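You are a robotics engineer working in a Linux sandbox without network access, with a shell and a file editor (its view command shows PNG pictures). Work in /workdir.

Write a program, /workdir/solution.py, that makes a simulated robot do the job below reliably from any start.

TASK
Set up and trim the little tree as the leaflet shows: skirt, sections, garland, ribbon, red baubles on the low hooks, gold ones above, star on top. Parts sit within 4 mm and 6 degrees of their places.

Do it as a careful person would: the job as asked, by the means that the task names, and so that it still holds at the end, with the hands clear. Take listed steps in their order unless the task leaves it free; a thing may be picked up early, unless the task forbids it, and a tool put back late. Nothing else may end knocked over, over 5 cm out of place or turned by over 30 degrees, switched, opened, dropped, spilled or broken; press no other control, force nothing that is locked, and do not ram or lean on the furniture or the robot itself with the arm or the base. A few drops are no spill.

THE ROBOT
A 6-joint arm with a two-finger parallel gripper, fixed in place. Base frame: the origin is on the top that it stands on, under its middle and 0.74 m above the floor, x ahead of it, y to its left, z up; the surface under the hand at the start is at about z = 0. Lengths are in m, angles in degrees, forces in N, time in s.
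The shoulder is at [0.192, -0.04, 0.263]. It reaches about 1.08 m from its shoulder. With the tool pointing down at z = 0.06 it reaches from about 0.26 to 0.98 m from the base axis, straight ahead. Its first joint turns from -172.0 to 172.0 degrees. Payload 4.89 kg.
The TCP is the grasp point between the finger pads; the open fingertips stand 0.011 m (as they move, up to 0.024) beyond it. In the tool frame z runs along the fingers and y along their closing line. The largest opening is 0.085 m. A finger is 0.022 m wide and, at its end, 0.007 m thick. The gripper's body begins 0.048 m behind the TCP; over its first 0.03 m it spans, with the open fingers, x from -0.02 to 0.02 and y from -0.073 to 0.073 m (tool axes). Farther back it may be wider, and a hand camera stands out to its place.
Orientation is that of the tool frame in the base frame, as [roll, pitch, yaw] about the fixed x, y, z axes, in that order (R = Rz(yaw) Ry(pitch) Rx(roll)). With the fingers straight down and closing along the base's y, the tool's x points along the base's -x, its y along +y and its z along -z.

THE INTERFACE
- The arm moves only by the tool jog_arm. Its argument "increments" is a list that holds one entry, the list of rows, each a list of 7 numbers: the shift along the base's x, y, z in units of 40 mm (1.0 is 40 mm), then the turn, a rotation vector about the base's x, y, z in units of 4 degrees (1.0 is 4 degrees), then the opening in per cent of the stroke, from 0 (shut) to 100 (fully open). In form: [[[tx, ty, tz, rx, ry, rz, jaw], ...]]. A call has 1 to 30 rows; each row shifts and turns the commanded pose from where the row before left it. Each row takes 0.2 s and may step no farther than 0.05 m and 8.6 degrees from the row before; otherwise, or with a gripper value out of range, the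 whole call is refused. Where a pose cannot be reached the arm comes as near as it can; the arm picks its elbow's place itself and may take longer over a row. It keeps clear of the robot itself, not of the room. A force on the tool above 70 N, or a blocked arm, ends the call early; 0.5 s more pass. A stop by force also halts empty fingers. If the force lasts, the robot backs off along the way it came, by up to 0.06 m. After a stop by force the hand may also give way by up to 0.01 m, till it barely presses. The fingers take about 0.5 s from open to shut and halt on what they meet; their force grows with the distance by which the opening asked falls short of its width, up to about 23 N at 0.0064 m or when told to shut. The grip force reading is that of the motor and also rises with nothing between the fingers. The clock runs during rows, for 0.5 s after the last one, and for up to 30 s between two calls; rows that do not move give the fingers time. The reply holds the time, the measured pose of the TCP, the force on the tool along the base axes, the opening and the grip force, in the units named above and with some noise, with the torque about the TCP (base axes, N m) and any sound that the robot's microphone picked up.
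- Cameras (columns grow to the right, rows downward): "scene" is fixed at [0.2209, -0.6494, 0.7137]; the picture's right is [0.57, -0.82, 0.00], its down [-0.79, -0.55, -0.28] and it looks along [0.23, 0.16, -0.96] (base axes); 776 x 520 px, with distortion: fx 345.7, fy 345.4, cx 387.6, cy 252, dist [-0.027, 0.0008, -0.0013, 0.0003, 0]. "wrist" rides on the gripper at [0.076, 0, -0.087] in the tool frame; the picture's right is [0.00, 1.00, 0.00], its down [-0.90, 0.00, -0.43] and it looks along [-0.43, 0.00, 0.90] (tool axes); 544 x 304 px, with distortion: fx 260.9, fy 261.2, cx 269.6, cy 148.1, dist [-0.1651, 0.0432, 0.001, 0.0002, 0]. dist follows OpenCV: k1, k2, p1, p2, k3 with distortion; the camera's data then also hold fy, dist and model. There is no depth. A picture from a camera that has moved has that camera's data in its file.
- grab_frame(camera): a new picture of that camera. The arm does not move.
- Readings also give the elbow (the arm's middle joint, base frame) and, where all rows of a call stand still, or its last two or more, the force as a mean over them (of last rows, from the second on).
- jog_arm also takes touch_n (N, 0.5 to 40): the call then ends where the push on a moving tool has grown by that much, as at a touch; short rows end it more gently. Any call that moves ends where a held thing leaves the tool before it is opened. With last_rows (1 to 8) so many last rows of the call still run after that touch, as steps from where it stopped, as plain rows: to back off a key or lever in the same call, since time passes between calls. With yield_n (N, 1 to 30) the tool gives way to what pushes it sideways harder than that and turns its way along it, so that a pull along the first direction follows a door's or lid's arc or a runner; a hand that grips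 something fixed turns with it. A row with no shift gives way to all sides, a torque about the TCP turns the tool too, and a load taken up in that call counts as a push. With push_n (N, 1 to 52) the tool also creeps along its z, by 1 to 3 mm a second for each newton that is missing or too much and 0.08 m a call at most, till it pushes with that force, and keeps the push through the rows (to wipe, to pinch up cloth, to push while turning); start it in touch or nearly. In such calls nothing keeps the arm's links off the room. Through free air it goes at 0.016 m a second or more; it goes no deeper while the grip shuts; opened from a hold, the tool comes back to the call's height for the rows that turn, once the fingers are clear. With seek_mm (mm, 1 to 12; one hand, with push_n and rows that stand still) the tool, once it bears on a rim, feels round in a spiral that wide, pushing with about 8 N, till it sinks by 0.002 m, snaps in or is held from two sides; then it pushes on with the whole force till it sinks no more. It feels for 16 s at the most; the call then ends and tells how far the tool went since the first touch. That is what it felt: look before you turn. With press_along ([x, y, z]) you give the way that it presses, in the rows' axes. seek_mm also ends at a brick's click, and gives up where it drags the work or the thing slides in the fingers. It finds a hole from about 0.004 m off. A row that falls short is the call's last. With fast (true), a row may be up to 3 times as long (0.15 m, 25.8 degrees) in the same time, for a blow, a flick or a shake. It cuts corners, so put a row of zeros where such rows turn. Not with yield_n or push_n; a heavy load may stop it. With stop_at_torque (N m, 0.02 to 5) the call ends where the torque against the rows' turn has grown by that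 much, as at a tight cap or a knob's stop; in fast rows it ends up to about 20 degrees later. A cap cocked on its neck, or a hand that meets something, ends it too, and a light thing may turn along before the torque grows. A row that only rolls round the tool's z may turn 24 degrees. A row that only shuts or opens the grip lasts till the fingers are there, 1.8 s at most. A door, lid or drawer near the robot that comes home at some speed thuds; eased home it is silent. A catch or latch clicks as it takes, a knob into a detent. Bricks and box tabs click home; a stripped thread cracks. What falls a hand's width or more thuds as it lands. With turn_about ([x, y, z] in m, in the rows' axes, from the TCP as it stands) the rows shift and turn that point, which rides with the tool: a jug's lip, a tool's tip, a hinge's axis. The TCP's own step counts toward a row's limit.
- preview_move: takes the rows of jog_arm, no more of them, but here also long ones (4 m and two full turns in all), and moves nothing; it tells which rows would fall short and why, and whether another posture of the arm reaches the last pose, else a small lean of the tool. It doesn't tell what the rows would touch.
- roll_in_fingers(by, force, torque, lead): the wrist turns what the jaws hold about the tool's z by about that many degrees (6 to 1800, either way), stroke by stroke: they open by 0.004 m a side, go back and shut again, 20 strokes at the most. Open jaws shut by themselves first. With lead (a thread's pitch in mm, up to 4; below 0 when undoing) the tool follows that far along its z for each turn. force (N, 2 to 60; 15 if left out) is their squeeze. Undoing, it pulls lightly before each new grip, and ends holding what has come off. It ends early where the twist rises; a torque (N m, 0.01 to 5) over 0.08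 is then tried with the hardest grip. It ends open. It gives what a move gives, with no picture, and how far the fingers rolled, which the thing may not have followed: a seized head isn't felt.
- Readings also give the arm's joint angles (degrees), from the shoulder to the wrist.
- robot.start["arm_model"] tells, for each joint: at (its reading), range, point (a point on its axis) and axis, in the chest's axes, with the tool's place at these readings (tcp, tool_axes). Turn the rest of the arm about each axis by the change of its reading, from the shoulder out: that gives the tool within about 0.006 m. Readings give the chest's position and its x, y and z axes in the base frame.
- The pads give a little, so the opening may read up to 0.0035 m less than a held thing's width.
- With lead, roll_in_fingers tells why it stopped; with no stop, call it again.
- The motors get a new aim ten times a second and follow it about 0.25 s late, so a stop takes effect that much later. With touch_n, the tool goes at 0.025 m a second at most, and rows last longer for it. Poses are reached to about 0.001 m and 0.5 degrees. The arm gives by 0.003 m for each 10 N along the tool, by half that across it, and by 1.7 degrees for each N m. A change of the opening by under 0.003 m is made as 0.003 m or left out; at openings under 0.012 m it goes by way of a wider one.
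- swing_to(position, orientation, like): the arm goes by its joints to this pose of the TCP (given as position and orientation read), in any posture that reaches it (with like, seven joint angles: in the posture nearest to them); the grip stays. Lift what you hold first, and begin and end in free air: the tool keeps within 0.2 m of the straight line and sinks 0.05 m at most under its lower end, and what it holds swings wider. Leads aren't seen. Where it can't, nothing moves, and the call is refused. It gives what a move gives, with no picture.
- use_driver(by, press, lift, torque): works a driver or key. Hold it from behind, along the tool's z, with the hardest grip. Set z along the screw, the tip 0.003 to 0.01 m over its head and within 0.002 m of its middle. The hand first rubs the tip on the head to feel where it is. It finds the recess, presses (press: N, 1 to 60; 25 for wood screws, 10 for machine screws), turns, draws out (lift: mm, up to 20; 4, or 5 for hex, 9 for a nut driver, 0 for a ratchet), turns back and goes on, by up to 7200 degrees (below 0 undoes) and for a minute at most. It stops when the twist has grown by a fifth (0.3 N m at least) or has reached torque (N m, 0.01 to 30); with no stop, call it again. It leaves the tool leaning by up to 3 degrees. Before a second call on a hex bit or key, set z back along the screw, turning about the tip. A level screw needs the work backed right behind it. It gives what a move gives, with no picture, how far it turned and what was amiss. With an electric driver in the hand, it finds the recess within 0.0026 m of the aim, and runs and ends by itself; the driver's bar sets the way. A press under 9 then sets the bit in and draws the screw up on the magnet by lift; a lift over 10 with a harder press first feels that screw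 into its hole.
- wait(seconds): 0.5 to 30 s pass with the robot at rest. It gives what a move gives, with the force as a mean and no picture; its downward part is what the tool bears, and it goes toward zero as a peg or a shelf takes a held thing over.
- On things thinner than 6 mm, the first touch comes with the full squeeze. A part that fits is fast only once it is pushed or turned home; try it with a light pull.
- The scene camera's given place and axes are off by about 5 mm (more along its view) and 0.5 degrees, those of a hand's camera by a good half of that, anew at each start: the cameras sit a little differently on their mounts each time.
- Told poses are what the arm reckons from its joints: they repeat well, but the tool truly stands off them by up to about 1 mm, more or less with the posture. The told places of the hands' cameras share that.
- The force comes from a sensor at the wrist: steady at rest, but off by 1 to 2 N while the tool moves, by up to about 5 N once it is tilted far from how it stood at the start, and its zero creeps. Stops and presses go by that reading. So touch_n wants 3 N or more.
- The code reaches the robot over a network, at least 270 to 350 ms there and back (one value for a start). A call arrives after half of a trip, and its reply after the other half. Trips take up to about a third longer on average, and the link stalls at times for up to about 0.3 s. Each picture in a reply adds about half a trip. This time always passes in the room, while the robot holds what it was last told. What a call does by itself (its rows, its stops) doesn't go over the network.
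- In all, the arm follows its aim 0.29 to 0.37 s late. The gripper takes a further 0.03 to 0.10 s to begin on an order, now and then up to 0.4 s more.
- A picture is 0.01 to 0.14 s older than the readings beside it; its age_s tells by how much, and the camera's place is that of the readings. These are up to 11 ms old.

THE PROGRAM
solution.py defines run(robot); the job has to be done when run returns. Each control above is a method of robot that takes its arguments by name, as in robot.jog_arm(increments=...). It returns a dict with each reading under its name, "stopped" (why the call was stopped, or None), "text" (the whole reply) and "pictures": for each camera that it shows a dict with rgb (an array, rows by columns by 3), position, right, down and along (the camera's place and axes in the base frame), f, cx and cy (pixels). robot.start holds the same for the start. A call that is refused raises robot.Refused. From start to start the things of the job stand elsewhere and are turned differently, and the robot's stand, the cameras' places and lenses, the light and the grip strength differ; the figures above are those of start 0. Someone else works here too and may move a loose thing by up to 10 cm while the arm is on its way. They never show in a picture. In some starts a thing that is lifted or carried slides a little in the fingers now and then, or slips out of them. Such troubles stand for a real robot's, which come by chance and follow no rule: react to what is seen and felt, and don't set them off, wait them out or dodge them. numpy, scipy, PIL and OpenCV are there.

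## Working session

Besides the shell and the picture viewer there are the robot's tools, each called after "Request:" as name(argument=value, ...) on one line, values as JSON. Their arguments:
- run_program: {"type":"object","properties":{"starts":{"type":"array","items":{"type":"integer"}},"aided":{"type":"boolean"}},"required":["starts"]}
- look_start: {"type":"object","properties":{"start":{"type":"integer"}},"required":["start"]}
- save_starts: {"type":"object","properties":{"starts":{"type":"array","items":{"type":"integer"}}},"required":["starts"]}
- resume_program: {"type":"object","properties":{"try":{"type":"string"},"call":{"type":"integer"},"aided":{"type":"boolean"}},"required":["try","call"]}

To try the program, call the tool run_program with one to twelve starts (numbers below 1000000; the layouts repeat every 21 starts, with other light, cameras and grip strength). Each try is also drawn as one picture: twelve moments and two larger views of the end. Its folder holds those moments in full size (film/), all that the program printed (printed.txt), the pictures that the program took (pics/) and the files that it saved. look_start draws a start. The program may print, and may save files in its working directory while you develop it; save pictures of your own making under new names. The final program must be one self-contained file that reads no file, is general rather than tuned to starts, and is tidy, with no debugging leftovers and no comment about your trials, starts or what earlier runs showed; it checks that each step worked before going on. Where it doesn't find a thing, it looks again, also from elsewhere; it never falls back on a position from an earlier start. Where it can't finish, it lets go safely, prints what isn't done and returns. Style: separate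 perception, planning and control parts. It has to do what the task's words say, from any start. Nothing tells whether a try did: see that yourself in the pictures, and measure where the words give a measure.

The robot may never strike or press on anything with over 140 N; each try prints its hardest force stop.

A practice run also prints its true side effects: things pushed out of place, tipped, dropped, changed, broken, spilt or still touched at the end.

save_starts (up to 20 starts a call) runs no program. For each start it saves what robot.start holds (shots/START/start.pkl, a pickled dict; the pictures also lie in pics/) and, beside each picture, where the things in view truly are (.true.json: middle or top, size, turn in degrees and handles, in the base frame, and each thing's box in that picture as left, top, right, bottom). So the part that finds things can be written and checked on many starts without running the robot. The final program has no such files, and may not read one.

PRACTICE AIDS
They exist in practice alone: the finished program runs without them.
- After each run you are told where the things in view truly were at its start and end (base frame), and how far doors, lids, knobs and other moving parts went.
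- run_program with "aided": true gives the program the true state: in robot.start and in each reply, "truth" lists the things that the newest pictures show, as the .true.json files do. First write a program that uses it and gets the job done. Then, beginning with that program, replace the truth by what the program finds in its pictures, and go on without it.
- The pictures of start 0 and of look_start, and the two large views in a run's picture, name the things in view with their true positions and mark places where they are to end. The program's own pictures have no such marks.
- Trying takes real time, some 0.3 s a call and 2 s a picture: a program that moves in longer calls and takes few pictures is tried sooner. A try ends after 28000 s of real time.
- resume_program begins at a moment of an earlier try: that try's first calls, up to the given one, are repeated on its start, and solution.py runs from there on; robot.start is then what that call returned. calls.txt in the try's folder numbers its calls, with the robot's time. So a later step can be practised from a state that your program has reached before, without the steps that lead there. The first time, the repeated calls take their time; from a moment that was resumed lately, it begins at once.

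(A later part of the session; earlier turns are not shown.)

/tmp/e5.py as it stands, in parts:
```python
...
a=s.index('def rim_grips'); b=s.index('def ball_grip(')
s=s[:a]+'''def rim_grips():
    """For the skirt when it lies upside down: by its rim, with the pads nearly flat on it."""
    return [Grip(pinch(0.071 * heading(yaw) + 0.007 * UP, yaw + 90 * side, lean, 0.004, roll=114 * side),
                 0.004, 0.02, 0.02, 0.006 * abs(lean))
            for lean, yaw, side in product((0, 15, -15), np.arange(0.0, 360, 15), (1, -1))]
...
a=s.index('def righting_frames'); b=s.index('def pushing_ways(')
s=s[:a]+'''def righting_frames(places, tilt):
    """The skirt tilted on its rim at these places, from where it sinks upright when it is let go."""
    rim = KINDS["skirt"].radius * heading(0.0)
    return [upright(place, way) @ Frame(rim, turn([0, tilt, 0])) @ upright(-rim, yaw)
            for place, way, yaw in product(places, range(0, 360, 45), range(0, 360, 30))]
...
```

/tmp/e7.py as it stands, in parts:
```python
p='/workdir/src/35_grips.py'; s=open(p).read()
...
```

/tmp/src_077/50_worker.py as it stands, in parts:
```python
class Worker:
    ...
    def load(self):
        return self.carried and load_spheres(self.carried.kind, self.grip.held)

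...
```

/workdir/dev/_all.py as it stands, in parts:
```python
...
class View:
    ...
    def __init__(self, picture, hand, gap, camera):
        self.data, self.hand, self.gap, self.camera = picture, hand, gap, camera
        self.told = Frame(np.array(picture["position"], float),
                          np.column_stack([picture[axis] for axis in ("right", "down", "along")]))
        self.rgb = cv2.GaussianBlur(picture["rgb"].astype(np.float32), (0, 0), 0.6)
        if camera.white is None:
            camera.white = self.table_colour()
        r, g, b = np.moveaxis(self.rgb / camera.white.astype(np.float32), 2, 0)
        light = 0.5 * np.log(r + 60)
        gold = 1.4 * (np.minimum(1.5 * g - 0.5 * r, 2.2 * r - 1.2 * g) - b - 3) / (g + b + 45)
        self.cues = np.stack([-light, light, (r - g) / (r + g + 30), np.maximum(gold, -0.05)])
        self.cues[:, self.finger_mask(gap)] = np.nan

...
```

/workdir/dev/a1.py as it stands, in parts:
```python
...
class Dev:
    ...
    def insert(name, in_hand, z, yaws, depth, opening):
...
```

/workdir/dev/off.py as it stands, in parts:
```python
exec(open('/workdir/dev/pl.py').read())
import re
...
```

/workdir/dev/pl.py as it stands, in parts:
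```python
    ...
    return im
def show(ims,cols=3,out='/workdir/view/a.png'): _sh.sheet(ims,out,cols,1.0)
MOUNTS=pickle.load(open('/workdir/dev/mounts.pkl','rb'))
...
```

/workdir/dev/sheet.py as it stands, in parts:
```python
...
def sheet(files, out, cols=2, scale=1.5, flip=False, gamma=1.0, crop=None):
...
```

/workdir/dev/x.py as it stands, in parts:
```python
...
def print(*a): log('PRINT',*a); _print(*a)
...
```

Request:
run_program(starts=[3036,3037,3038,3039,3040,3041,3042,3043,3044,3045,3046,3047])

```text
start 3036: the program ran to its end; ended at 1129 s after 496 calls; force stops 0; side effects: none; picture: runs/077_start3036/film.png
truly, at the start (base frame, m): little tree stand middle [0.313, -0.509, 0.047], turned 87.0 degrees; mini red bauble middle [0.115, -0.379, 0.034], turned 62.0 degrees; mini red bauble middle [0.136, -0.338, 0.034], turned 62.0 degrees; large tree section middle [0.317, -0.91, 0.047], turned 84.0 degrees; mini red bauble middle [0.158, -0.297, 0.034], turned 62.0 degrees; mini red bauble middle [0.179, -0.257, 0.034], turned 62.0 degrees; small tree section middle [0.458, -0.045, 0.05], turned 72.0 degrees; mini gold bauble middle [0.074, -0.357, 0.034], turned 62.0 degrees; mini gold bauble middle [0.096, -0.317, 0.034], turned 62.0 degrees; wired bead garland middle [0.214, -0.654, 0.005], turned 93.0 degrees; mini gold bauble middle [0.117, -0.276, 0.034], turned 62.0 degrees; mini gold bauble middle [0.138, -0.235, 0.034], turned 62.0 degrees; middle tree section middle [0.381, -0.318, 0.044], turned 89.0 degrees; wired ribbon hoop middle [0.27, -0.029, 0.009], turned 69.0 degrees; star topper middle [0.182, -0.202, 0.049], turned 62.0 degrees; little tree skirt middle [0.438, -0.666, 0.022], turned 89.0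 degrees
truly, at the end (base frame, m): mini red bauble middle [0.209, -0.568, 0.051], turned -64.0 degrees; mini red bauble middle [0.418, -0.449, 0.051], turned 119.0 degrees; large tree section middle [0.313, -0.509, 0.117], turned 120.0 degrees; mini red bauble middle [0.373, -0.613, 0.051], turned 30.0 degrees; mini red bauble middle [0.254, -0.404, 0.051], turned -150.0 degrees; small tree section middle [0.313, -0.509, 0.262], turned 70.0 degrees; mini gold bauble middle [0.396, -0.462, 0.125], turned 120.0 degrees; mini gold bauble middle [0.266, -0.427, 0.125], turned -150.0 degrees; wired bead garland middle [0.313, -0.508, 0.11], turned -134.0 degrees; mini gold bauble middle [0.23, -0.557, 0.125], turned -60.0 degrees; mini gold bauble middle [0.361, -0.592, 0.125], turned 30.0 degrees; middle tree section middle [0.313, -0.509, 0.188], turned 120.0 degrees; wired ribbon hoop middle [0.312, -0.509, 0.184], turned 70.0 degrees; star topper middle [0.313, -0.509, 0.333], turned 30.0 degrees; little tree skirt middle [0.313, -0.51, 0.023], turned 82.0 degrees
The tree is set up and trimmed.

start 3037: the program ran to its end; ended at 1122 s after 495 calls; force stops 0; side effects: none; picture: runs/077_start3037/film.png
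truly, at the start (base frame, m): little tree stand middle [0.281, -0.496, 0.047], turned 66.0 degrees; mini red bauble middle [0.196, -0.348, 0.034], turned 72.0 degrees; mini red bauble middle [0.21, -0.304, 0.034], turned 72.0 degrees; large tree section middle [0.37, -0.919, 0.047], turned 87.0 degrees; mini red bauble middle [0.224, -0.26, 0.034], turned 72.0 degrees; mini red bauble middle [0.238, -0.216, 0.034], turned 72.0 degrees; small tree section middle [0.459, -0.058, 0.05], turned 104.0 degrees; mini gold bauble middle [0.152, -0.334, 0.034], turned 72.0 degrees; mini gold bauble middle [0.166, -0.29, 0.034], turned 72.0 degrees; wired bead garland middle [0.23, -0.681, 0.005], turned 81.0 degrees; mini gold bauble middle [0.18, -0.246, 0.034], turned 72.0 degrees; mini gold bauble middle [0.194, -0.202, 0.034], turned 72.0 degrees; middle tree section middle [0.431, -0.29, 0.044], turned 90.0 degrees; wired ribbon hoop middle [0.202, -0.036, 0.009], turned 65.0 degrees; star topper middle [0.231, -0.161, 0.049], turned 72.0 degrees; little tree skirt middle [0.435, -0.675, 0.022], turned 90.0 degrees
truly, at the end (base frame, m): little tree stand middle [0.282, -0.497, 0.047], turned 66.0 degrees; mini red bauble middle [0.395, -0.454, 0.051], turned 110.0 degrees; mini red bauble middle [0.324, -0.61, 0.051], turned 21.0 degrees; large tree section middle [0.282, -0.497, 0.117], turned 111.0 degrees; mini red bauble middle [0.169, -0.539, 0.051], turned -70.0 degrees; mini red bauble middle [0.239, -0.384, 0.051], turned -160.0 degrees; small tree section middle [0.282, -0.497, 0.262], turned 104.0 degrees; mini gold bauble middle [0.247, -0.408, 0.125], turned -156.0 degrees; mini gold bauble middle [0.193, -0.532, 0.125], turned -70.0 degrees;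 wired bead garland middle [0.281, -0.496, 0.11], turned 147.0 degrees; mini gold bauble middle [0.317, -0.585, 0.125], turned 21.0 degrees; mini gold bauble middle [0.371, -0.461, 0.125], turned 111.0 degrees; middle tree section middle [0.282, -0.496, 0.188], turned 112.0 degrees; wired ribbon hoop middle [0.28, -0.497, 0.184], turned 76.0 degrees; star topper middle [0.282, -0.497, 0.333], turned 110.0 degrees; little tree skirt middle [0.28, -0.496, 0.023], turned 88.0 degrees
The tree is set up and trimmed.

start 3038: the program ran to its end; ended at 1185 s after 531 calls; force stops 0; side effects: none; picture: runs/077_start3038/film.png
truly, at the start (base frame, m): little tree stand middle [0.287, -0.516, 0.047], turned 98.0 degrees; mini red bauble middle [0.261, -0.399, 0.034], turned 88.0 degrees; mini red bauble middle [0.262, -0.353, 0.034], turned 88.0 degrees; large tree section middle [0.341, -0.907, 0.047], turned 96.0 degrees; mini red bauble middle [0.264, -0.307, 0.034], turned 88.0 degrees; mini red bauble middle [0.265, -0.261, 0.034], turned 88.0 degrees; small tree section middle [0.46, -0.06, 0.05], turned 82.0 degrees; mini gold bauble middle [0.215, -0.398, 0.034], turned 88.0 degrees; mini gold bauble middle [0.216, -0.352, 0.034], turned 88.0 degrees; wired bead garland middle [0.223, -0.665, 0.005], turned 86.0 degrees; mini gold bauble middle [0.218, -0.306, 0.034], turned 88.0 degrees; mini gold bauble middle [0.219, -0.26, 0.034], turned 88.0 degrees; middle tree section middle [0.425, -0.285, 0.044], turned 90.0 degrees; wired ribbon hoop middle [0.253, -0.069, 0.009], turned 72.0 degrees; star topper middle [0.244, -0.211, 0.049], turned 88.0 degrees; little tree skirt middle [0.453, -0.66, 0.022], turned 91.0 degrees
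truly, at the end (base frame, m): little tree stand middle [0.287, -0.516, 0.047], turned 98.0 degrees; mini red bauble middle [0.365, -0.608, 0.051], turned 40.0 degrees; mini red bauble middle [0.195, -0.594, 0.051], turned -51.0 degrees; large tree section middle [0.287, -0.516, 0.117], turned 130.0 degrees; mini red bauble middle [0.379, -0.438, 0.051], turned 129.0 degrees; mini red bauble middle [0.209, -0.424, 0.051], turned -141.0 degrees; small tree section middle [0.286, -0.515, 0.262], turned 80.0 degrees; mini gold bauble middle [0.225, -0.443, 0.125], turned 37.0 degrees; mini gold bauble middle [0.214, -0.577, 0.125], turned -50.0 degrees; wired bead garland middle [0.286, -0.516, 0.11], turned 23.0 degrees; mini gold bauble middle [0.348, -0.589, 0.125], turned 40.0 degrees; mini gold bauble middle [0.359, -0.454, 0.125], turned 130.0 degrees; middle tree section middle [0.286, -0.516, 0.188], turned 130.0 degrees; wired ribbon hoop middle [0.285, -0.516, 0.184], turned 177.0 degrees; star topper middle [0.286, -0.515, 0.333], turned -139.0 degrees; little tree skirt middle [0.287, -0.515, 0.023], turned 97.0 degrees
The tree is set up and trimmed.

start 3039: the program ran to its end; ended at 1159 s after 515 calls; force stops 0; side effects: none; picture: runs/077_start3039/film.png
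truly, at the start (base frame, m): little tree stand middle [0.375, -0.48, 0.047], turned 76.0 degrees; mini red bauble middle [0.197, -0.37, 0.034], turned 80.0 degrees; mini red bauble middle [0.204, -0.325, 0.034], turned 80.0 degrees; large tree section middle [0.301, -0.915, 0.047], turned 104.0 degrees; mini red bauble middle [0.212, -0.28, 0.034], turned 80.0 degrees; mini red bauble middle [0.22, -0.234, 0.034], turned 80.0 degrees; small tree section middle [0.471, -0.056, 0.05], turned 84.0 degrees; mini gold bauble middle [0.151, -0.363, 0.034], turned 80.0 degrees; mini gold bauble middle [0.159, -0.317, 0.034], turned 80.0 degrees; wired bead garland middle [0.204, -0.639, 0.005], turned 74.0 degrees; mini gold bauble middle [0.167, -0.272, 0.034], turned 80.0 degrees; mini gold bauble middle [0.174, -0.227, 0.034], turned 80.0 degrees; middle tree section middle [0.414, -0.275, 0.044], turned 94.0 degrees; wired ribbon hoop middle [0.26, -0.06, 0.009], turned 125.0 degrees; star topper middle [0.205, -0.181, 0.049], turned 80.0 degrees; little tree skirt middle [0.402, -0.654, 0.022], turned 88.0 degrees
truly, at the end (base frame, m): mini red bauble middle [0.321, -0.484, 0.051], turned -91.0 degrees; mini red bauble middle [0.562, -0.485, 0.051], turned 90.0 degrees; large tree section middle [0.441, -0.484, 0.117], turned 90.0 degrees; mini red bauble middle [0.442, -0.364, 0.051], turned 179.0 degrees; small tree section middle [0.441, -0.485, 0.262], turned 85.0 degrees; mini gold bauble middle [0.537, -0.486, 0.125], turned 89.0 degrees; wired bead garland middle [0.441, -0.485, 0.109], turned 60.0 degrees; mini gold bauble middle [0.346, -0.483, 0.125], turned -91.0 degrees; mini gold bauble middle [0.443, -0.389, 0.125], turned 177.0 degrees;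 middle tree section middle [0.441, -0.484, 0.188], turned 89.0 degrees; wired ribbon hoop middle [0.442, -0.484, 0.184], turned 106.0 degrees; star topper middle [0.441, -0.485, 0.333], turned -1.0 degrees; little tree skirt middle [0.442, -0.486, 0.023], turned 88.0 degrees
The tree is set up and trimmed.

start 3040: the program ran to its end; ended at 1131 s after 484 calls; force stops 0; side effects: none; picture: runs/077_start3040/film.png
truly, at the start (base frame, m): little tree stand middle [0.352, -0.475, 0.047], turned 102.0 degrees; mini red bauble middle [0.265, -0.349, 0.034], turned 107.0 degrees; mini red bauble middle [0.252, -0.305, 0.034], turned 107.0 degrees; large tree section middle [0.392, -0.902, 0.047], turned 95.0 degrees; mini red bauble middle [0.238, -0.261, 0.034], turned 107.0 degrees; mini red bauble middle [0.225, -0.217, 0.034], turned 107.0 degrees; small tree section middle [0.466, -0.041, 0.05], turned 90.0 degrees; mini gold bauble middle [0.221, -0.363, 0.034], turned 107.0 degrees; mini gold bauble middle [0.208, -0.319, 0.034], turned 107.0 degrees; wired bead garland middle [0.219, -0.65, 0.005], turned 87.0 degrees; mini gold bauble middle [0.194, -0.274, 0.034], turned 107.0 degrees; mini gold bauble middle [0.181, -0.23, 0.034], turned 107.0 degrees; middle tree section middle [0.425, -0.285, 0.044], turned 90.0 degrees; wired ribbon hoop middle [0.301, -0.043, 0.009], turned 75.0 degrees; star topper middle [0.189, -0.176, 0.049], turned 107.0 degrees; little tree skirt middle [0.416, -0.661, 0.022], turned 79.0 degrees
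truly, at the end (base frame, m): mini red bauble middle [0.351, -0.595, 0.051], turned 179.0 degrees; mini red bauble middle [0.232, -0.473, 0.051], turned -91.0 degrees; large tree section middle [0.352, -0.475, 0.117], turned 89.0 degrees; mini red bauble middle [0.472, -0.476, 0.051], turned 89.0 degrees; mini red bauble middle [0.353, -0.354, 0.051], turned 180.0 degrees; small tree section middle [0.352, -0.475, 0.262], turned 83.0 degrees; mini gold bauble middle [0.35, -0.57, 0.125], turned 179.0 degrees; mini gold bauble middle [0.447, -0.476, 0.125], turned 90.0 degrees; wired bead garland middle [0.351, -0.475, 0.11], turned 87.0 degrees; mini gold bauble middle [0.256, -0.473, 0.125], turned -90.0 degrees; mini gold bauble middle [0.353, -0.379, 0.125], turned 179.0 degrees; middle tree section middle [0.352, -0.475, 0.188], turned 89.0 degrees; wired ribbon hoop middle [0.351, -0.474, 0.184], turned 80.0 degrees; star topper middle [0.352, -0.475, 0.333], turned -1.0 degrees; little tree skirt middle [0.351, -0.475, 0.023], turned 84.0 degrees
The tree is set up and trimmed.

start 3041: the program ran to its end; ended at 1035 s after 472 calls; force stops 0; side effects: none; picture: runs/077_start3041/film.png
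truly, at the start (base frame, m): little tree stand middle [0.375, -0.513, 0.047], turned 95.0 degrees; mini red bauble middle [0.256, -0.428, 0.034], turned 98.0 degrees; mini red bauble middle [0.249, -0.382, 0.034], turned 98.0 degrees; large tree section middle [0.32, -0.886, 0.047], turned 85.0 degrees; mini red bauble middle [0.243, -0.337, 0.034], turned 98.0 degrees; mini red bauble middle [0.237, -0.291, 0.034], turned 98.0 degrees; small tree section middle [0.473, -0.091, 0.05], turned 84.0 degrees; mini gold bauble middle [0.21, -0.434, 0.034], turned 98.0 degrees; mini gold bauble middle [0.204, -0.389, 0.034], turned 98.0 degrees; wired bead garland middle [0.225, -0.576, 0.005], turned 94.0 degrees; mini gold bauble middle [0.198, -0.343, 0.034], turned 98.0 degrees; mini gold bauble middle [0.191, -0.297, 0.034], turned 98.0 degrees; middle tree section middle [0.426, -0.321, 0.044], turned 93.0 degrees; wired ribbon hoop middle [0.203, -0.137, 0.009], turned 93.0 degrees; star topper middle [0.207, -0.245, 0.049], turned 98.0 degrees; little tree skirt middle [0.435, -0.675, 0.022], turned 90.0 degrees
truly, at the end (base frame, m): mini red bauble middle [0.271, -0.574, 0.051], turned 120.0 degrees; mini red bauble middle [0.315, -0.41, 0.051], turned 30.0 degrees; large tree section middle [0.376, -0.514, 0.117], turned 120.0 degrees; mini red bauble middle [0.436, -0.618, 0.051], turned 30.0 degrees; mini red bauble middle [0.48, -0.453, 0.051], turned 121.0 degrees; small tree section middle [0.376, -0.514, 0.262], turned 83.0 degrees; mini gold bauble middle [0.329, -0.431, 0.125], turned 31.0 degrees; mini gold bauble middle [0.293, -0.561, 0.125], turned -60.0 degrees; wired bead garland middle [0.375, -0.513, 0.11], turned -26.0 degrees; mini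 gold bauble middle [0.424, -0.596, 0.125], turned 29.0 degrees; mini gold bauble middle [0.459, -0.466, 0.125], turned 120.0 degrees; middle tree section middle [0.376, -0.514, 0.188], turned 120.0 degrees; wired ribbon hoop middle [0.376, -0.514, 0.184], turned -147.0 degrees; star topper middle [0.376, -0.513, 0.333], turned 31.0 degrees; little tree skirt middle [0.376, -0.514, 0.023], turned 85.0 degrees
The tree is set up and trimmed.

start 3042: the program ran to its end; ended at 1035 s after 465 calls; force stops 0; side effects: none; picture: runs/077_start3042/film.png
truly, at the start (base frame, m): little tree stand middle [0.337, -0.492, 0.047], turned 70.0 degrees; mini red bauble middle [0.184, -0.417, 0.034], turned 111.0 degrees; mini red bauble middle [0.167, -0.374, 0.034], turned 111.0 degrees; large tree section middle [0.31, -0.912, 0.047], turned 72.0 degrees; mini red bauble middle [0.151, -0.331, 0.034], turned 111.0 degrees; mini red bauble middle [0.134, -0.288, 0.034], turned 111.0 degrees; small tree section middle [0.467, -0.032, 0.05], turned 88.0 degrees; mini gold bauble middle [0.141, -0.434, 0.034], turned 111.0 degrees; mini gold bauble middle [0.124, -0.391, 0.034], turned 111.0 degrees; wired bead garland middle [0.2, -0.651, 0.005], turned 92.0 degrees; mini gold bauble middle [0.108, -0.348, 0.034], turned 111.0 degrees; mini gold bauble middle [0.091, -0.305, 0.034], turned 111.0 degrees; middle tree section middle [0.376, -0.275, 0.044], turned 95.0 degrees; wired ribbon hoop middle [0.291, -0.001, 0.009], turned 98.0 degrees; star topper middle [0.094, -0.25, 0.049], turned 111.0 degrees; little tree skirt middle [0.413, -0.66, 0.022], turned 91.0 degrees
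truly, at the end (base frame, m): mini red bauble middle [0.217, -0.491, 0.051], turned 90.0 degrees; large tree section middle [0.338, -0.492, 0.117], turned 90.0 degrees; mini red bauble middle [0.338, -0.371, 0.051], turned 178.0 degrees; mini red bauble middle [0.458, -0.492, 0.051], turned 88.0 degrees; small tree section middle [0.337, -0.492, 0.262], turned 83.0 degrees; mini gold bauble middle [0.242, -0.491, 0.125], turned -89.0 degrees; mini gold bauble middle [0.339, -0.396, 0.125], turned 179.0 degrees; wired bead garland middle [0.338, -0.49, 0.11], turned -103.0 degrees; mini gold bauble middle [0.433, -0.492, 0.125], turned 90.0 degrees; middle tree section middle [0.338, -0.492, 0.188], turned 90.0 degrees; wired ribbon hoop middle [0.337, -0.492, 0.184], turned -79.0 degrees; star topper middle [0.338, -0.492, 0.333], turned 90.0 degrees; little tree skirt middle [0.338, -0.492, 0.023], turned 87.0 degrees
The tree is set up and trimmed.

start 3043: the program ran to its end; ended at 1231 s after 548 calls; force stops 0; side effects: none; picture: runs/077_start3043/film.png
truly, at the start (base frame, m): little tree stand middle [0.312, -0.466, 0.047], turned 89.0 degrees; mini red bauble middle [0.218, -0.376, 0.034], turned 92.0 degrees; mini red bauble middle [0.216, -0.33, 0.034], turned 92.0 degrees; large tree section middle [0.353, -0.92, 0.047], turned 110.0 degrees; mini red bauble middle [0.215, -0.284, 0.034], turned 92.0 degrees; mini red bauble middle [0.213, -0.238, 0.034], turned 92.0 degrees; small tree section middle [0.468, -0.058, 0.05], turned 104.0 degrees; mini gold bauble middle [0.172, -0.377, 0.034], turned 92.0 degrees; mini gold bauble middle [0.17, -0.331, 0.034], turned 92.0 degrees; wired bead garland middle [0.213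, -0.661, 0.005], turned 92.0 degrees; mini gold bauble middle [0.169, -0.285, 0.034], turned 92.0 degrees; mini gold bauble middle [0.167, -0.239, 0.034], turned 92.0 degrees; middle tree section middle [0.436, -0.28, 0.044], turned 91.0 degrees; wired ribbon hoop middle [0.285, -0.048, 0.009], turned 109.0 degrees; star topper middle [0.189, -0.188, 0.049], turned 92.0 degrees; little tree skirt middle [0.39, -0.66, 0.022], turned 86.0 degrees
truly, at the end (base frame, m): mini red bauble middle [0.272, -0.353, 0.051], turned 22.0 degrees; mini red bauble middle [0.426, -0.425, 0.051], turned 108.0 degrees; large tree section middle [0.312, -0.466, 0.117], turned 110.0 degrees; mini red bauble middle [0.352, -0.58, 0.051], turned 20.0 degrees; mini red bauble middle [0.199, -0.507, 0.051], turned -70.0 degrees; small tree section middle [0.313, -0.467, 0.262], turned 103.0 degrees; mini gold bauble middle [0.223, -0.499, 0.125], turned 113.0 degrees; mini gold bauble middle [0.345, -0.556, 0.125], turned 19.0 degrees; wired bead garland middle [0.313, -0.466, 0.11], turned 97.0 degrees; mini gold bauble middle [0.402, -0.434, 0.125], turned 110.0 degrees; mini gold bauble middle [0.28, -0.377, 0.125], turned -160.0 degrees; middle tree section middle [0.312, -0.466, 0.188], turned 110.0 degrees; wired ribbon hoop middle [0.312, -0.466, 0.184], turned 22.0 degrees; star topper middle [0.312, -0.467, 0.333], turned -70.0 degrees; little tree skirt middle [0.313, -0.467, 0.023], turned 91.0 degrees
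Trouble: the hand was held up on its way.
The tree is set up and trimmed.

start 3044: the program ran to its end; ended at 1033 s after 472 calls; force stops 0; side effects: none; picture: runs/077_start3044/film.png
truly, at the start (base frame, m): little tree stand middle [0.297, -0.515, 0.047], turned 98.0 degrees; mini red bauble middle [0.191, -0.35, 0.034], turned 75.0 degrees; mini red bauble middle [0.202, -0.306, 0.034], turned 75.0 degrees; large tree section middle [0.374, -0.911, 0.047], turned 95.0 degrees; mini red bauble middle [0.214, -0.261, 0.034], turned 75.0 degrees; mini red bauble middle [0.226, -0.217, 0.034], turned 75.0 degrees; small tree section middle [0.469, -0.061, 0.05], turned 91.0 degrees; mini gold bauble middle [0.146, -0.339, 0.034], turned 75.0 degrees; mini gold bauble middle [0.158, -0.294, 0.034], turned 75.0 degrees; wired bead garland middle [0.204, -0.664, 0.005], turned 88.0 degrees; mini gold bauble middle [0.17, -0.25, 0.034], turned 75.0 degrees; mini gold bauble middle [0.181, -0.205, 0.034], turned 75.0 degrees; middle tree section middle [0.425, -0.272, 0.044], turned 89.0 degrees; wired ribbon hoop middle [0.253, 0.001, 0.009], turned 81.0 degrees; star topper middle [0.216, -0.162, 0.049], turned 75.0 degrees; little tree skirt middle [0.435, -0.675, 0.022], turned 90.0 degrees
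truly, at the end (base frame, m): mini red bauble middle [0.177, -0.515, 0.051], turned -89.0 degrees; large tree section middle [0.297, -0.515, 0.117], turned 90.0 degrees; mini red bauble middle [0.417, -0.514, 0.051], turned 90.0 degrees; mini red bauble middle [0.296, -0.394, 0.051], turned 180.0 degrees; small tree section middle [0.297, -0.515, 0.262], turned 98.0 degrees; mini gold bauble middle [0.202, -0.518, 0.125], turned -89.0 degrees; mini gold bauble middle [0.295, -0.42, 0.125], turned -178.0 degrees; wired bead garland middle [0.297, -0.513, 0.11], turned 88.0 degrees; mini gold bauble middle [0.392, -0.513, 0.125], turned 92.0 degrees; middle tree section middle [0.297, -0.515, 0.188], turned 91.0 degrees; wired ribbon hoop middle [0.297, -0.514, 0.184], turned 28.0 degrees; star topper middle [0.297, -0.514, 0.333], turned 0.0 degrees; little tree skirt middle [0.297, -0.516, 0.023], turned 94.0 degrees
The tree is set up and trimmed.

start 3045: the program ran to its end; ended at 1105 s after 477 calls; force stops 0; side effects: none; picture: runs/077_start3045/film.png
truly, at the start (base frame, m): little tree stand middle [0.369, -0.496, 0.047], turned 82.0 degrees; mini red bauble middle [0.247, -0.433, 0.034], turned 110.0 degrees; mini red bauble middle [0.232, -0.39, 0.034], turned 110.0 degrees; large tree section middle [0.298, -0.888, 0.047], turned 93.0 degrees; mini red bauble middle [0.216, -0.346, 0.034], turned 110.0 degrees; mini red bauble middle [0.2, -0.303, 0.034], turned 110.0 degrees; small tree section middle [0.47, -0.042, 0.05], turned 102.0 degrees; mini gold bauble middle [0.204, -0.449, 0.034], turned 110.0 degrees; mini gold bauble middle [0.188, -0.405, 0.034], turned 110.0 degrees; wired bead garland middle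 [0.204, -0.636, 0.005], turned 84.0 degrees; mini gold bauble middle [0.173, -0.362, 0.034], turned 110.0 degrees; mini gold bauble middle [0.157, -0.319, 0.034], turned 110.0 degrees; middle tree section middle [0.419, -0.277, 0.044], turned 91.0 degrees; wired ribbon hoop middle [0.302, -0.06, 0.009], turned 53.0 degrees; star topper middle [0.161, -0.264, 0.049], turned 110.0 degrees; little tree skirt middle [0.388, -0.665, 0.022], turned 84.0 degrees
truly, at the end (base frame, m): mini red bauble middle [0.309, -0.391, 0.051], turned 30.0 degrees; large tree section middle [0.369, -0.496, 0.117], turned 120.0 degrees; mini red bauble middle [0.429, -0.601, 0.051], turned 30.0 degrees; mini red bauble middle [0.265, -0.555, 0.051], turned -60.0 degrees; small tree section middle [0.369, -0.496, 0.262], turned 99.0 degrees; mini gold bauble middle [0.418, -0.579, 0.125], turned -150.0 degrees; mini gold bauble middle [0.452, -0.448, 0.125], turned -61.0 degrees; wired bead garland middle [0.369, -0.495, 0.11], turned 84.0 degrees; mini gold bauble middle [0.287, -0.544, 0.125], turned -60.0 degrees; mini gold bauble middle [0.323, -0.413, 0.125], turned -150.0 degrees; middle tree section middle [0.37, -0.496, 0.188], turned 120.0 degrees; wired ribbon hoop middle [0.368, -0.496, 0.184], turned 58.0 degrees; star topper middle [0.369, -0.496, 0.333], turned 120.0 degrees; little tree skirt middle [0.368, -0.497, 0.023], turned 86.0 degrees
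The tree is set up and trimmed.

start 3046: the program ran to its end; ended at 993 s after 472 calls; force stops 0; side effects: none; picture: runs/077_start3046/film.png
truly, at the start (base frame, m): little tree stand middle [0.313, -0.498, 0.047], turned 68.0 degrees; mini red bauble middle [0.255, -0.326, 0.034], turned 88.0 degrees; mini red bauble middle [0.257, -0.281, 0.034], turned 88.0 degrees; large tree section middle [0.304, -0.911, 0.047], turned 99.0 degrees; mini red bauble middle [0.259, -0.235, 0.034], turned 88.0 degrees; mini red bauble middle [0.26, -0.189, 0.034], turned 88.0 degrees; small tree section middle [0.456, -0.054, 0.05], turned 88.0 degrees; mini gold bauble middle [0.209, -0.325, 0.034], turned 88.0 degrees; mini gold bauble middle [0.211, -0.279, 0.034], turned 88.0 degrees; wired bead garland middle [0.231, -0.659, 0.005], turned 91.0 degrees; mini gold bauble middle [0.213, -0.233, 0.034], turned 88.0 degrees; mini gold bauble middle [0.214, -0.187, 0.034], turned 88.0 degrees; middle tree section middle [0.43, -0.266, 0.044], turned 90.0 degrees; wired ribbon hoop middle [0.293, -0.023, 0.009], turned 82.0 degrees; star topper middle [0.239, -0.138, 0.049], turned 88.0 degrees; little tree skirt middle [0.408, -0.669, 0.022], turned 91.0 degrees
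truly, at the end (base frame, m): mini red bauble middle [0.236, -0.405, 0.051], turned -140.0 degrees; large tree section middle [0.313, -0.498, 0.117], turned 130.0 degrees; mini red bauble middle [0.406, -0.42, 0.051], turned 129.0 degrees; mini red bauble middle [0.391, -0.59, 0.051], turned 40.0 degrees; small tree section middle [0.313, -0.498, 0.262], turned 93.0 degrees; mini gold bauble middle [0.252, -0.425, 0.125], turned -141.0 degrees; mini gold bauble middle [0.386, -0.437, 0.125], turned 129.0 degrees; wired bead garland middle [0.314, -0.497, 0.109], turned 146.0 degrees; mini gold bauble middle [0.374, -0.571, 0.125], turned 40.0 degrees; mini gold bauble middle [0.24, -0.559, 0.125], turned -52.0 degrees; middle tree section middle [0.313, -0.498, 0.188], turned 130.0 degrees; wired ribbon hoop middle [0.314, -0.497, 0.184], turned -172.0 degrees; star topper middle [0.313, -0.498, 0.333], turned 40.0 degrees; little tree skirt middle [0.312, -0.497, 0.023], turned 85.0 degrees; bauble holder middle [0.236, -0.235, 0.014], turned 87.0 degrees
The tree is set up and trimmed.

start 3047: the program ran to its end; ended at 1199 s after 517 calls; force stops 0; side effects: none; picture: runs/077_start3047/film.png
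truly, at the start (base frame, m): little tree stand middle [0.313, -0.49, 0.047], turned 90.0 degrees; mini red bauble middle [0.213, -0.383, 0.034], turned 89.0 degrees; mini red bauble middle [0.214, -0.337, 0.034], turned 89.0 degrees; large tree section middle [0.304, -0.887, 0.047], turned 93.0 degrees; mini red bauble middle [0.215, -0.291, 0.034], turned 89.0 degrees; mini red bauble middle [0.216, -0.245, 0.034], turned 89.0 degrees; small tree section middle [0.474, -0.066, 0.05], turned 96.0 degrees; mini gold bauble middle [0.167, -0.382, 0.034], turned 89.0 degrees; mini gold bauble middle [0.168, -0.336, 0.034], turned 89.0 degrees; wired bead garland middle [0.205, -0.665, 0.005], turned 90.0 degrees; mini gold bauble middle [0.169, -0.29, 0.034], turned 89.0 degrees; mini gold bauble middle [0.17, -0.244, 0.034], turned 89.0 degrees; middle tree section middle [0.388, -0.287, 0.044], turned 82.0 degrees; wired ribbon hoop middle [0.225, -0.013, 0.009], turned 56.0 degrees; star topper middle [0.194, -0.195, 0.049], turned 89.0 degrees; little tree skirt middle [0.432, -0.662, 0.022], turned 97.0 degrees
truly, at the end (base frame, m): mini red bauble middle [0.192, -0.489, 0.051], turned 91.0 degrees; mini red bauble middle [0.313, -0.61, 0.051], turned 0.0 degrees; large tree section middle [0.313, -0.49, 0.117], turned 90.0 degrees; mini red bauble middle [0.433, -0.49, 0.051], turned 90.0 degrees; mini red bauble middle [0.313, -0.37, 0.051], turned 180.0 degrees; small tree section middle [0.312, -0.489, 0.262], turned 85.0 degrees; mini gold bauble middle [0.217, -0.49, 0.125], turned -89.0 degrees; mini gold bauble middle [0.313, -0.585, 0.125], turned 2.0 degrees; wired bead garland middle [0.312, -0.49, 0.109], turned 90.0 degrees; mini gold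 bauble middle [0.312, -0.394, 0.125], turned -179.0 degrees; mini gold bauble middle [0.408, -0.488, 0.125], turned 91.0 degrees; middle tree section middle [0.313, -0.489, 0.188], turned 90.0 degrees; wired ribbon hoop middle [0.312, -0.489, 0.184], turned 138.0 degrees; star topper middle [0.312, -0.489, 0.333], turned 0.0 degrees; little tree skirt middle [0.312, -0.49, 0.023], turned 99.0 degrees
Trouble: the skirt is not where it was.
The tree is set up and trimmed.
```

```bash
cd /workdir && ls runs/077_start3039 runs/077_start3039/film; ls runs/077_start3039/pics | wc -l; cat runs/077_start3043/printed.txt; grep -c . runs/077_start3043/calls.txt; grep -v -E "jog_arm$|grab_frame$|preview_move$" runs/077_start3043/calls.txt | tr '\n' ';' | cut -c1-1500; echo; grep -n "def better_site" -A32 src/35_grips.py
```

```text
runs/077_start3039:
calls.txt
film
film.png
pics
printed.txt
solution.py

runs/077_start3039/film:
00_0s.png
01_55s.png
02_77s.png
03_143s.png
04_226s.png
05_280s.png
06_396s.png
07_491s.png
08_675s.png
09_925s.png
10_1030s.png
11_1159s.png
236
Trouble: the hand was held up on its way.
The tree is set up and trimmed.
548
40 112.2 s wait;86 226.4 s wait;106 265.0 s wait;114 279.7 s wait;158 370.8 s wait;167 394.2 s wait;171 403.1 s wait;207 476.6 s wait;239 553.0 s wait;255 588.4 s wait;279 650.4 s wait;388 881.5 s wait;402 922.7 s wait;429 985.4 s wait;451 1037.9 s wait;482 1111.2 s wait;486 1117.3 s wait;510 1160.5 s wait;526 1186.1 s wait;542 1222.8 s wait;

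348:def better_site(scene):
349-    """Where to set a stand round which the tree has too little room, as near as will do; None if it is to stay."""
350-    stand = scene.parts["stand"]
351-    here, spots = stand.frame.p * [1, 1, 0], np.array([part.frame.p[:2] for part in scene.others(stand)])
352-    obstacles = Obstacles(scene.others(stand), scene.tray, scene.leaflet)
353-
354-    def free(place):
355-        among_kit = np.all((place[:2] > spots.min(0)) & (place[:2] < spots.max(0)))
356-        return among_kit and obstacles.clearance(load_spheres("stand", upright(place + 0.008 * UP))[None])[0] > 0.007
357-
358-    options = [(site_cost(here, scene), None)]
359-    for distance, moving in STAND_MOVES:
360-        if all(cost > FAIR_SITE_COST for cost, _ in options):
361-            places = here + distance * heading(np.arange(0, 360, 30))
362-            options += [(moving + site_cost(place, scene), place) for place in places if free(place)]
363-    return min(options, key=lambda option: option[0])[1]
```

View /workdir/runs/077_start3039/film.png

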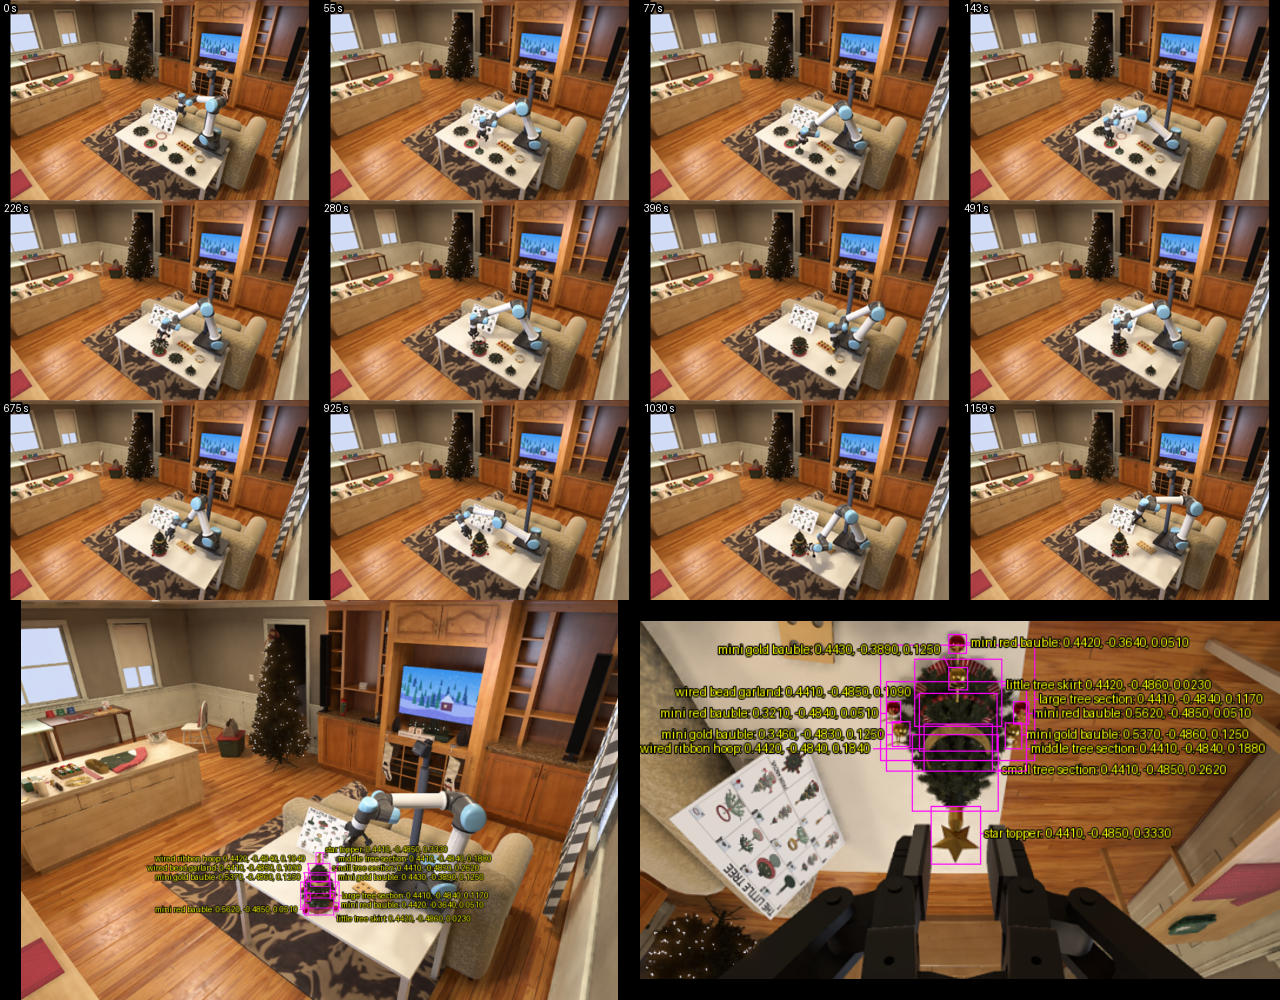

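```bash
cd /workdir && ls runs/077_start3039/pics | head -8; cat > /tmp/v2.py <<'E'
import glob,cv2,json,numpy as np,sys
sys.path.insert(0,'/workdir/dev'); import sheet
ims=[]
for s in (3039,3042,3044,3045):
    F=sorted(glob.glob(f'/workdir/runs/077_start{s}/pics/*wrist.png'))
    pick=[]
    for f in F[-22:]:
        d=json.load(open(f[:-4]+'.json')); pick.append((f,np.round(d['position'],2),np.round(d['along'],2)))
    L=[p for p in pick if abs(p[2][2]+0.57)<0.2 and p[1][2]<0.27]
    print(s,[(p[0].split('/')[-1][:3],p[1].tolist()) for p in L])
    for f,_,_ in L[-8:]:
        im=cv2.imread(f)[20:220,172:372]; cv2.putText(im,f'{s} '+f.split('/')[-1][:3],(2,12),0,0.45,(255,0,255),1); ims.append(im)
sheet.sheet(ims,'/workdir/view/a.png',8,1.0)
E
python3 /tmp/v2.py
```

```text
000_scene.json
000_scene.png
000_wrist.json
000_wrist.png
005_wrist.json
005_wrist.png
008_wrist.json
008_wrist.png
3039 [('516', [0.44, -0.77, 0.21]), ('523', [0.73, -0.48, 0.21]), ('530', [0.45, -0.2, 0.21]), ('536', [0.16, -0.48, 0.21])]
3042 [('457', [0.34, -0.78, 0.21]), ('467', [0.63, -0.49, 0.21]), ('473', [0.34, -0.21, 0.21]), ('476', [0.05, -0.49, 0.21]), ('489', [0.14, -0.36, 0.15]), ('494', [0.13, -0.35, 0.14])]
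3044 [('444', [0.26, -0.25, 0.15]), ('465', [0.04, -0.51, 0.24]), ('472', [0.26, -0.8, 0.21]), ('480', [0.58, -0.51, 0.22]), ('486', [0.3, -0.22, 0.21])]
3045 [('470', [0.12, -0.64, 0.21]), ('478', [0.5, -0.72, 0.24]), ('484', [0.62, -0.35, 0.21]), ('493', [0.23, -0.24, 0.21]), ('502', [0.2, -0.37, 0.15]), ('507', [0.2, -0.36, 0.14])]
```

View /workdir/view/a.png

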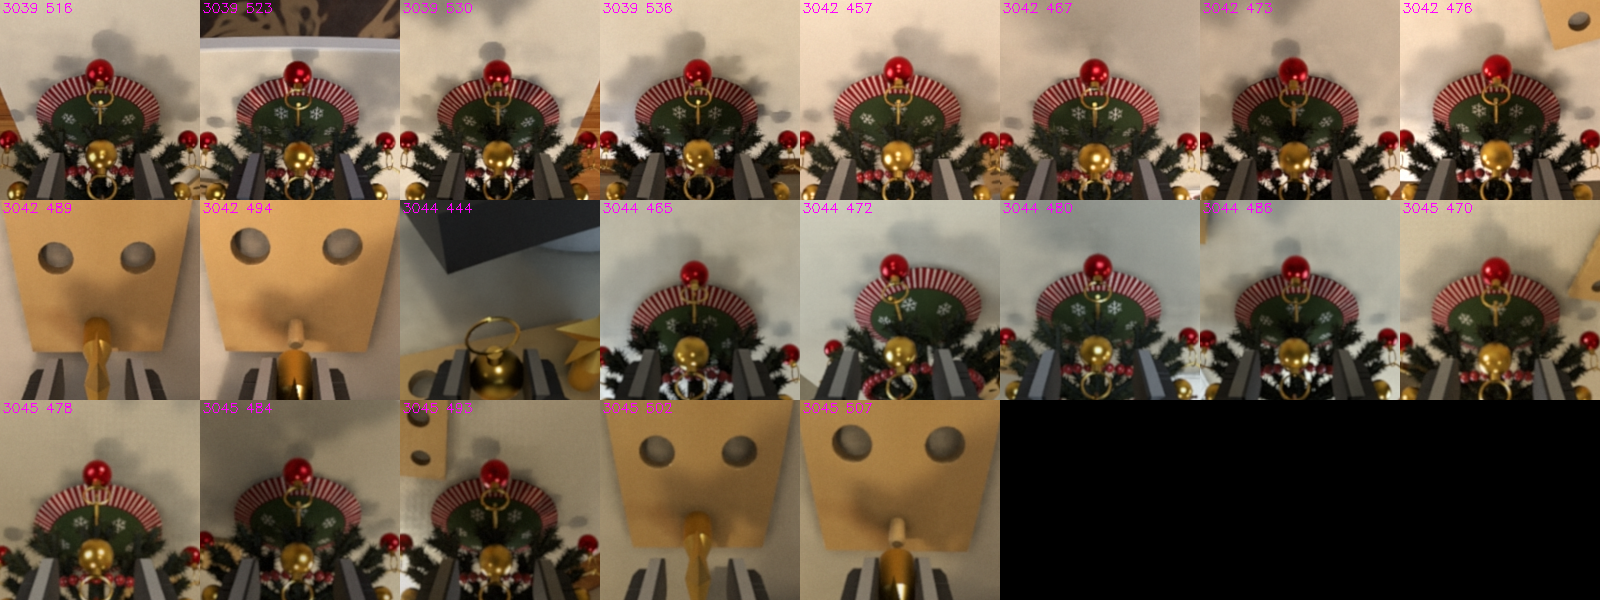

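```bash
cd /workdir && cat > /tmp/v3.py <<'E'
import glob,cv2,json,numpy as np,sys
sys.path.insert(0,'/workdir/dev'); import sheet
ims=[]
F=sorted(glob.glob('/workdir/runs/077_start3039/pics/*wrist.png'))
for f in F[:16]:
    d=json.load(open(f[:-4]+'.json')); print(f.split('/')[-1][:3],np.round(d['position'],2),np.round(d['along'],2))
for f in F[1:13]:
    im=cv2.resize(cv2.imread(f),None,fx=0.6,fy=0.6); cv2.putText(im,'3039 '+f.split('/')[-1][:3],(2,12),0,0.45,(255,0,255),1); ims.append(im)
F=sorted(glob.glob('/workdir/runs/077_start3043/pics/*wrist.png'))
P=[json.load(open(f[:-4]+'.json')) for f in F]
k=[i for i,d in enumerate(P) if abs(d['position'][1]+0.466)<0.012 and abs(abs(d['position'][0]-0.312)-0.25)<0.05 and d['position'][2]>0.22]
print(k,[F[i].split('/')[-1][:3] for i in k])
for i in range(k[0]-4,k[0]+8):
    print(F[i].split('/')[-1][:3],np.round(P[i]['position'],2),np.round(P[i]['along'],2))
    im=cv2.resize(cv2.imread(F[i]),None,fx=0.6,fy=0.6); cv2.putText(im,'3043 '+F[i].split('/')[-1][:3],(2,12),0,0.45,(255,0,255),1); ims.append(im)
sheet.sheet(ims,'/workdir/view/a.png',6,1.0)
E
python3 /tmp/v3.py
```

```text
000 [-0.02 -0.46  0.39] [ 0.43  0.   -0.9 ]
005 [ 0.17 -0.8   0.45] [ 0.43  0.   -0.9 ]
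008 [ 0.25 -0.45  0.47] [ 0.27 -0.   -0.96]
012 [ 0.25 -0.1   0.47] [ 0.26 -0.   -0.96]
018 [ 0.33 -0.55  0.49] [-0.65 -0.01 -0.76]
022 [ 0.33 -0.75  0.49] [-0.65 -0.   -0.76]
026 [ 0.46 -0.48  0.23] [-0.44  0.   -0.9 ]
030 [ 0.38 -0.4   0.23] [ 0.   -0.43 -0.9 ]
034 [ 0.29 -0.48  0.24] [ 0.43 -0.   -0.9 ]
037 [ 0.34 -0.55  0.23] [ 0.21  0.37 -0.9 ]
041 [ 0.37 -0.48  0.26] [ 0.05  0.08 -1.  ]
045 [ 0.44 -0.48  0.26] [ 0.04  0.09 -1.  ]
050 [ 0.53 -0.48  0.23] [-0.43  0.   -0.9 ]
054 [ 0.44 -0.4   0.23] [ 0.   -0.43 -0.9 ]
058 [ 0.36 -0.48  0.23] [ 0.43 -0.01 -0.9 ]
061 [ 0.4  -0.56  0.23] [ 0.21  0.37 -0.9 ]
[43, 90, 91] ['229', '454', '459']
206 [ 0.47 -0.06  0.26] [ 0.1  0.  -1. ]
211 [ 0.46 -0.13  0.23] [ 0.07  0.42 -0.9 ]
216 [ 0.46 -0.13  0.21] [ 0.07  0.43 -0.9 ]
219 [ 0.3  -0.54  0.43] [ 0.08  0.45 -0.89]
229 [ 0.09 -0.47  0.44] [ 0.82  0.01 -0.57]
232 [ 0.08 -0.55  0.26] [ 0.62  0.22 -0.76]
235 [ 0.2  -0.28  0.26] [ 0.09  0.03 -1.  ]
242 [ 0.37 -0.23  0.09] [-0.92 -0.03 -0.4 ]
247 [ 0.36 -0.23  0.08] [-0.92 -0.03 -0.4 ]
252 [ 0.05 -0.56  0.09] [ 0.85  0.32 -0.41]
259 [ 0.07 -0.55  0.24] [ 0.68  0.24 -0.7 ]
263 [ 0.37 -0.63  0.29] [-0.06  0.16 -0.99]
```

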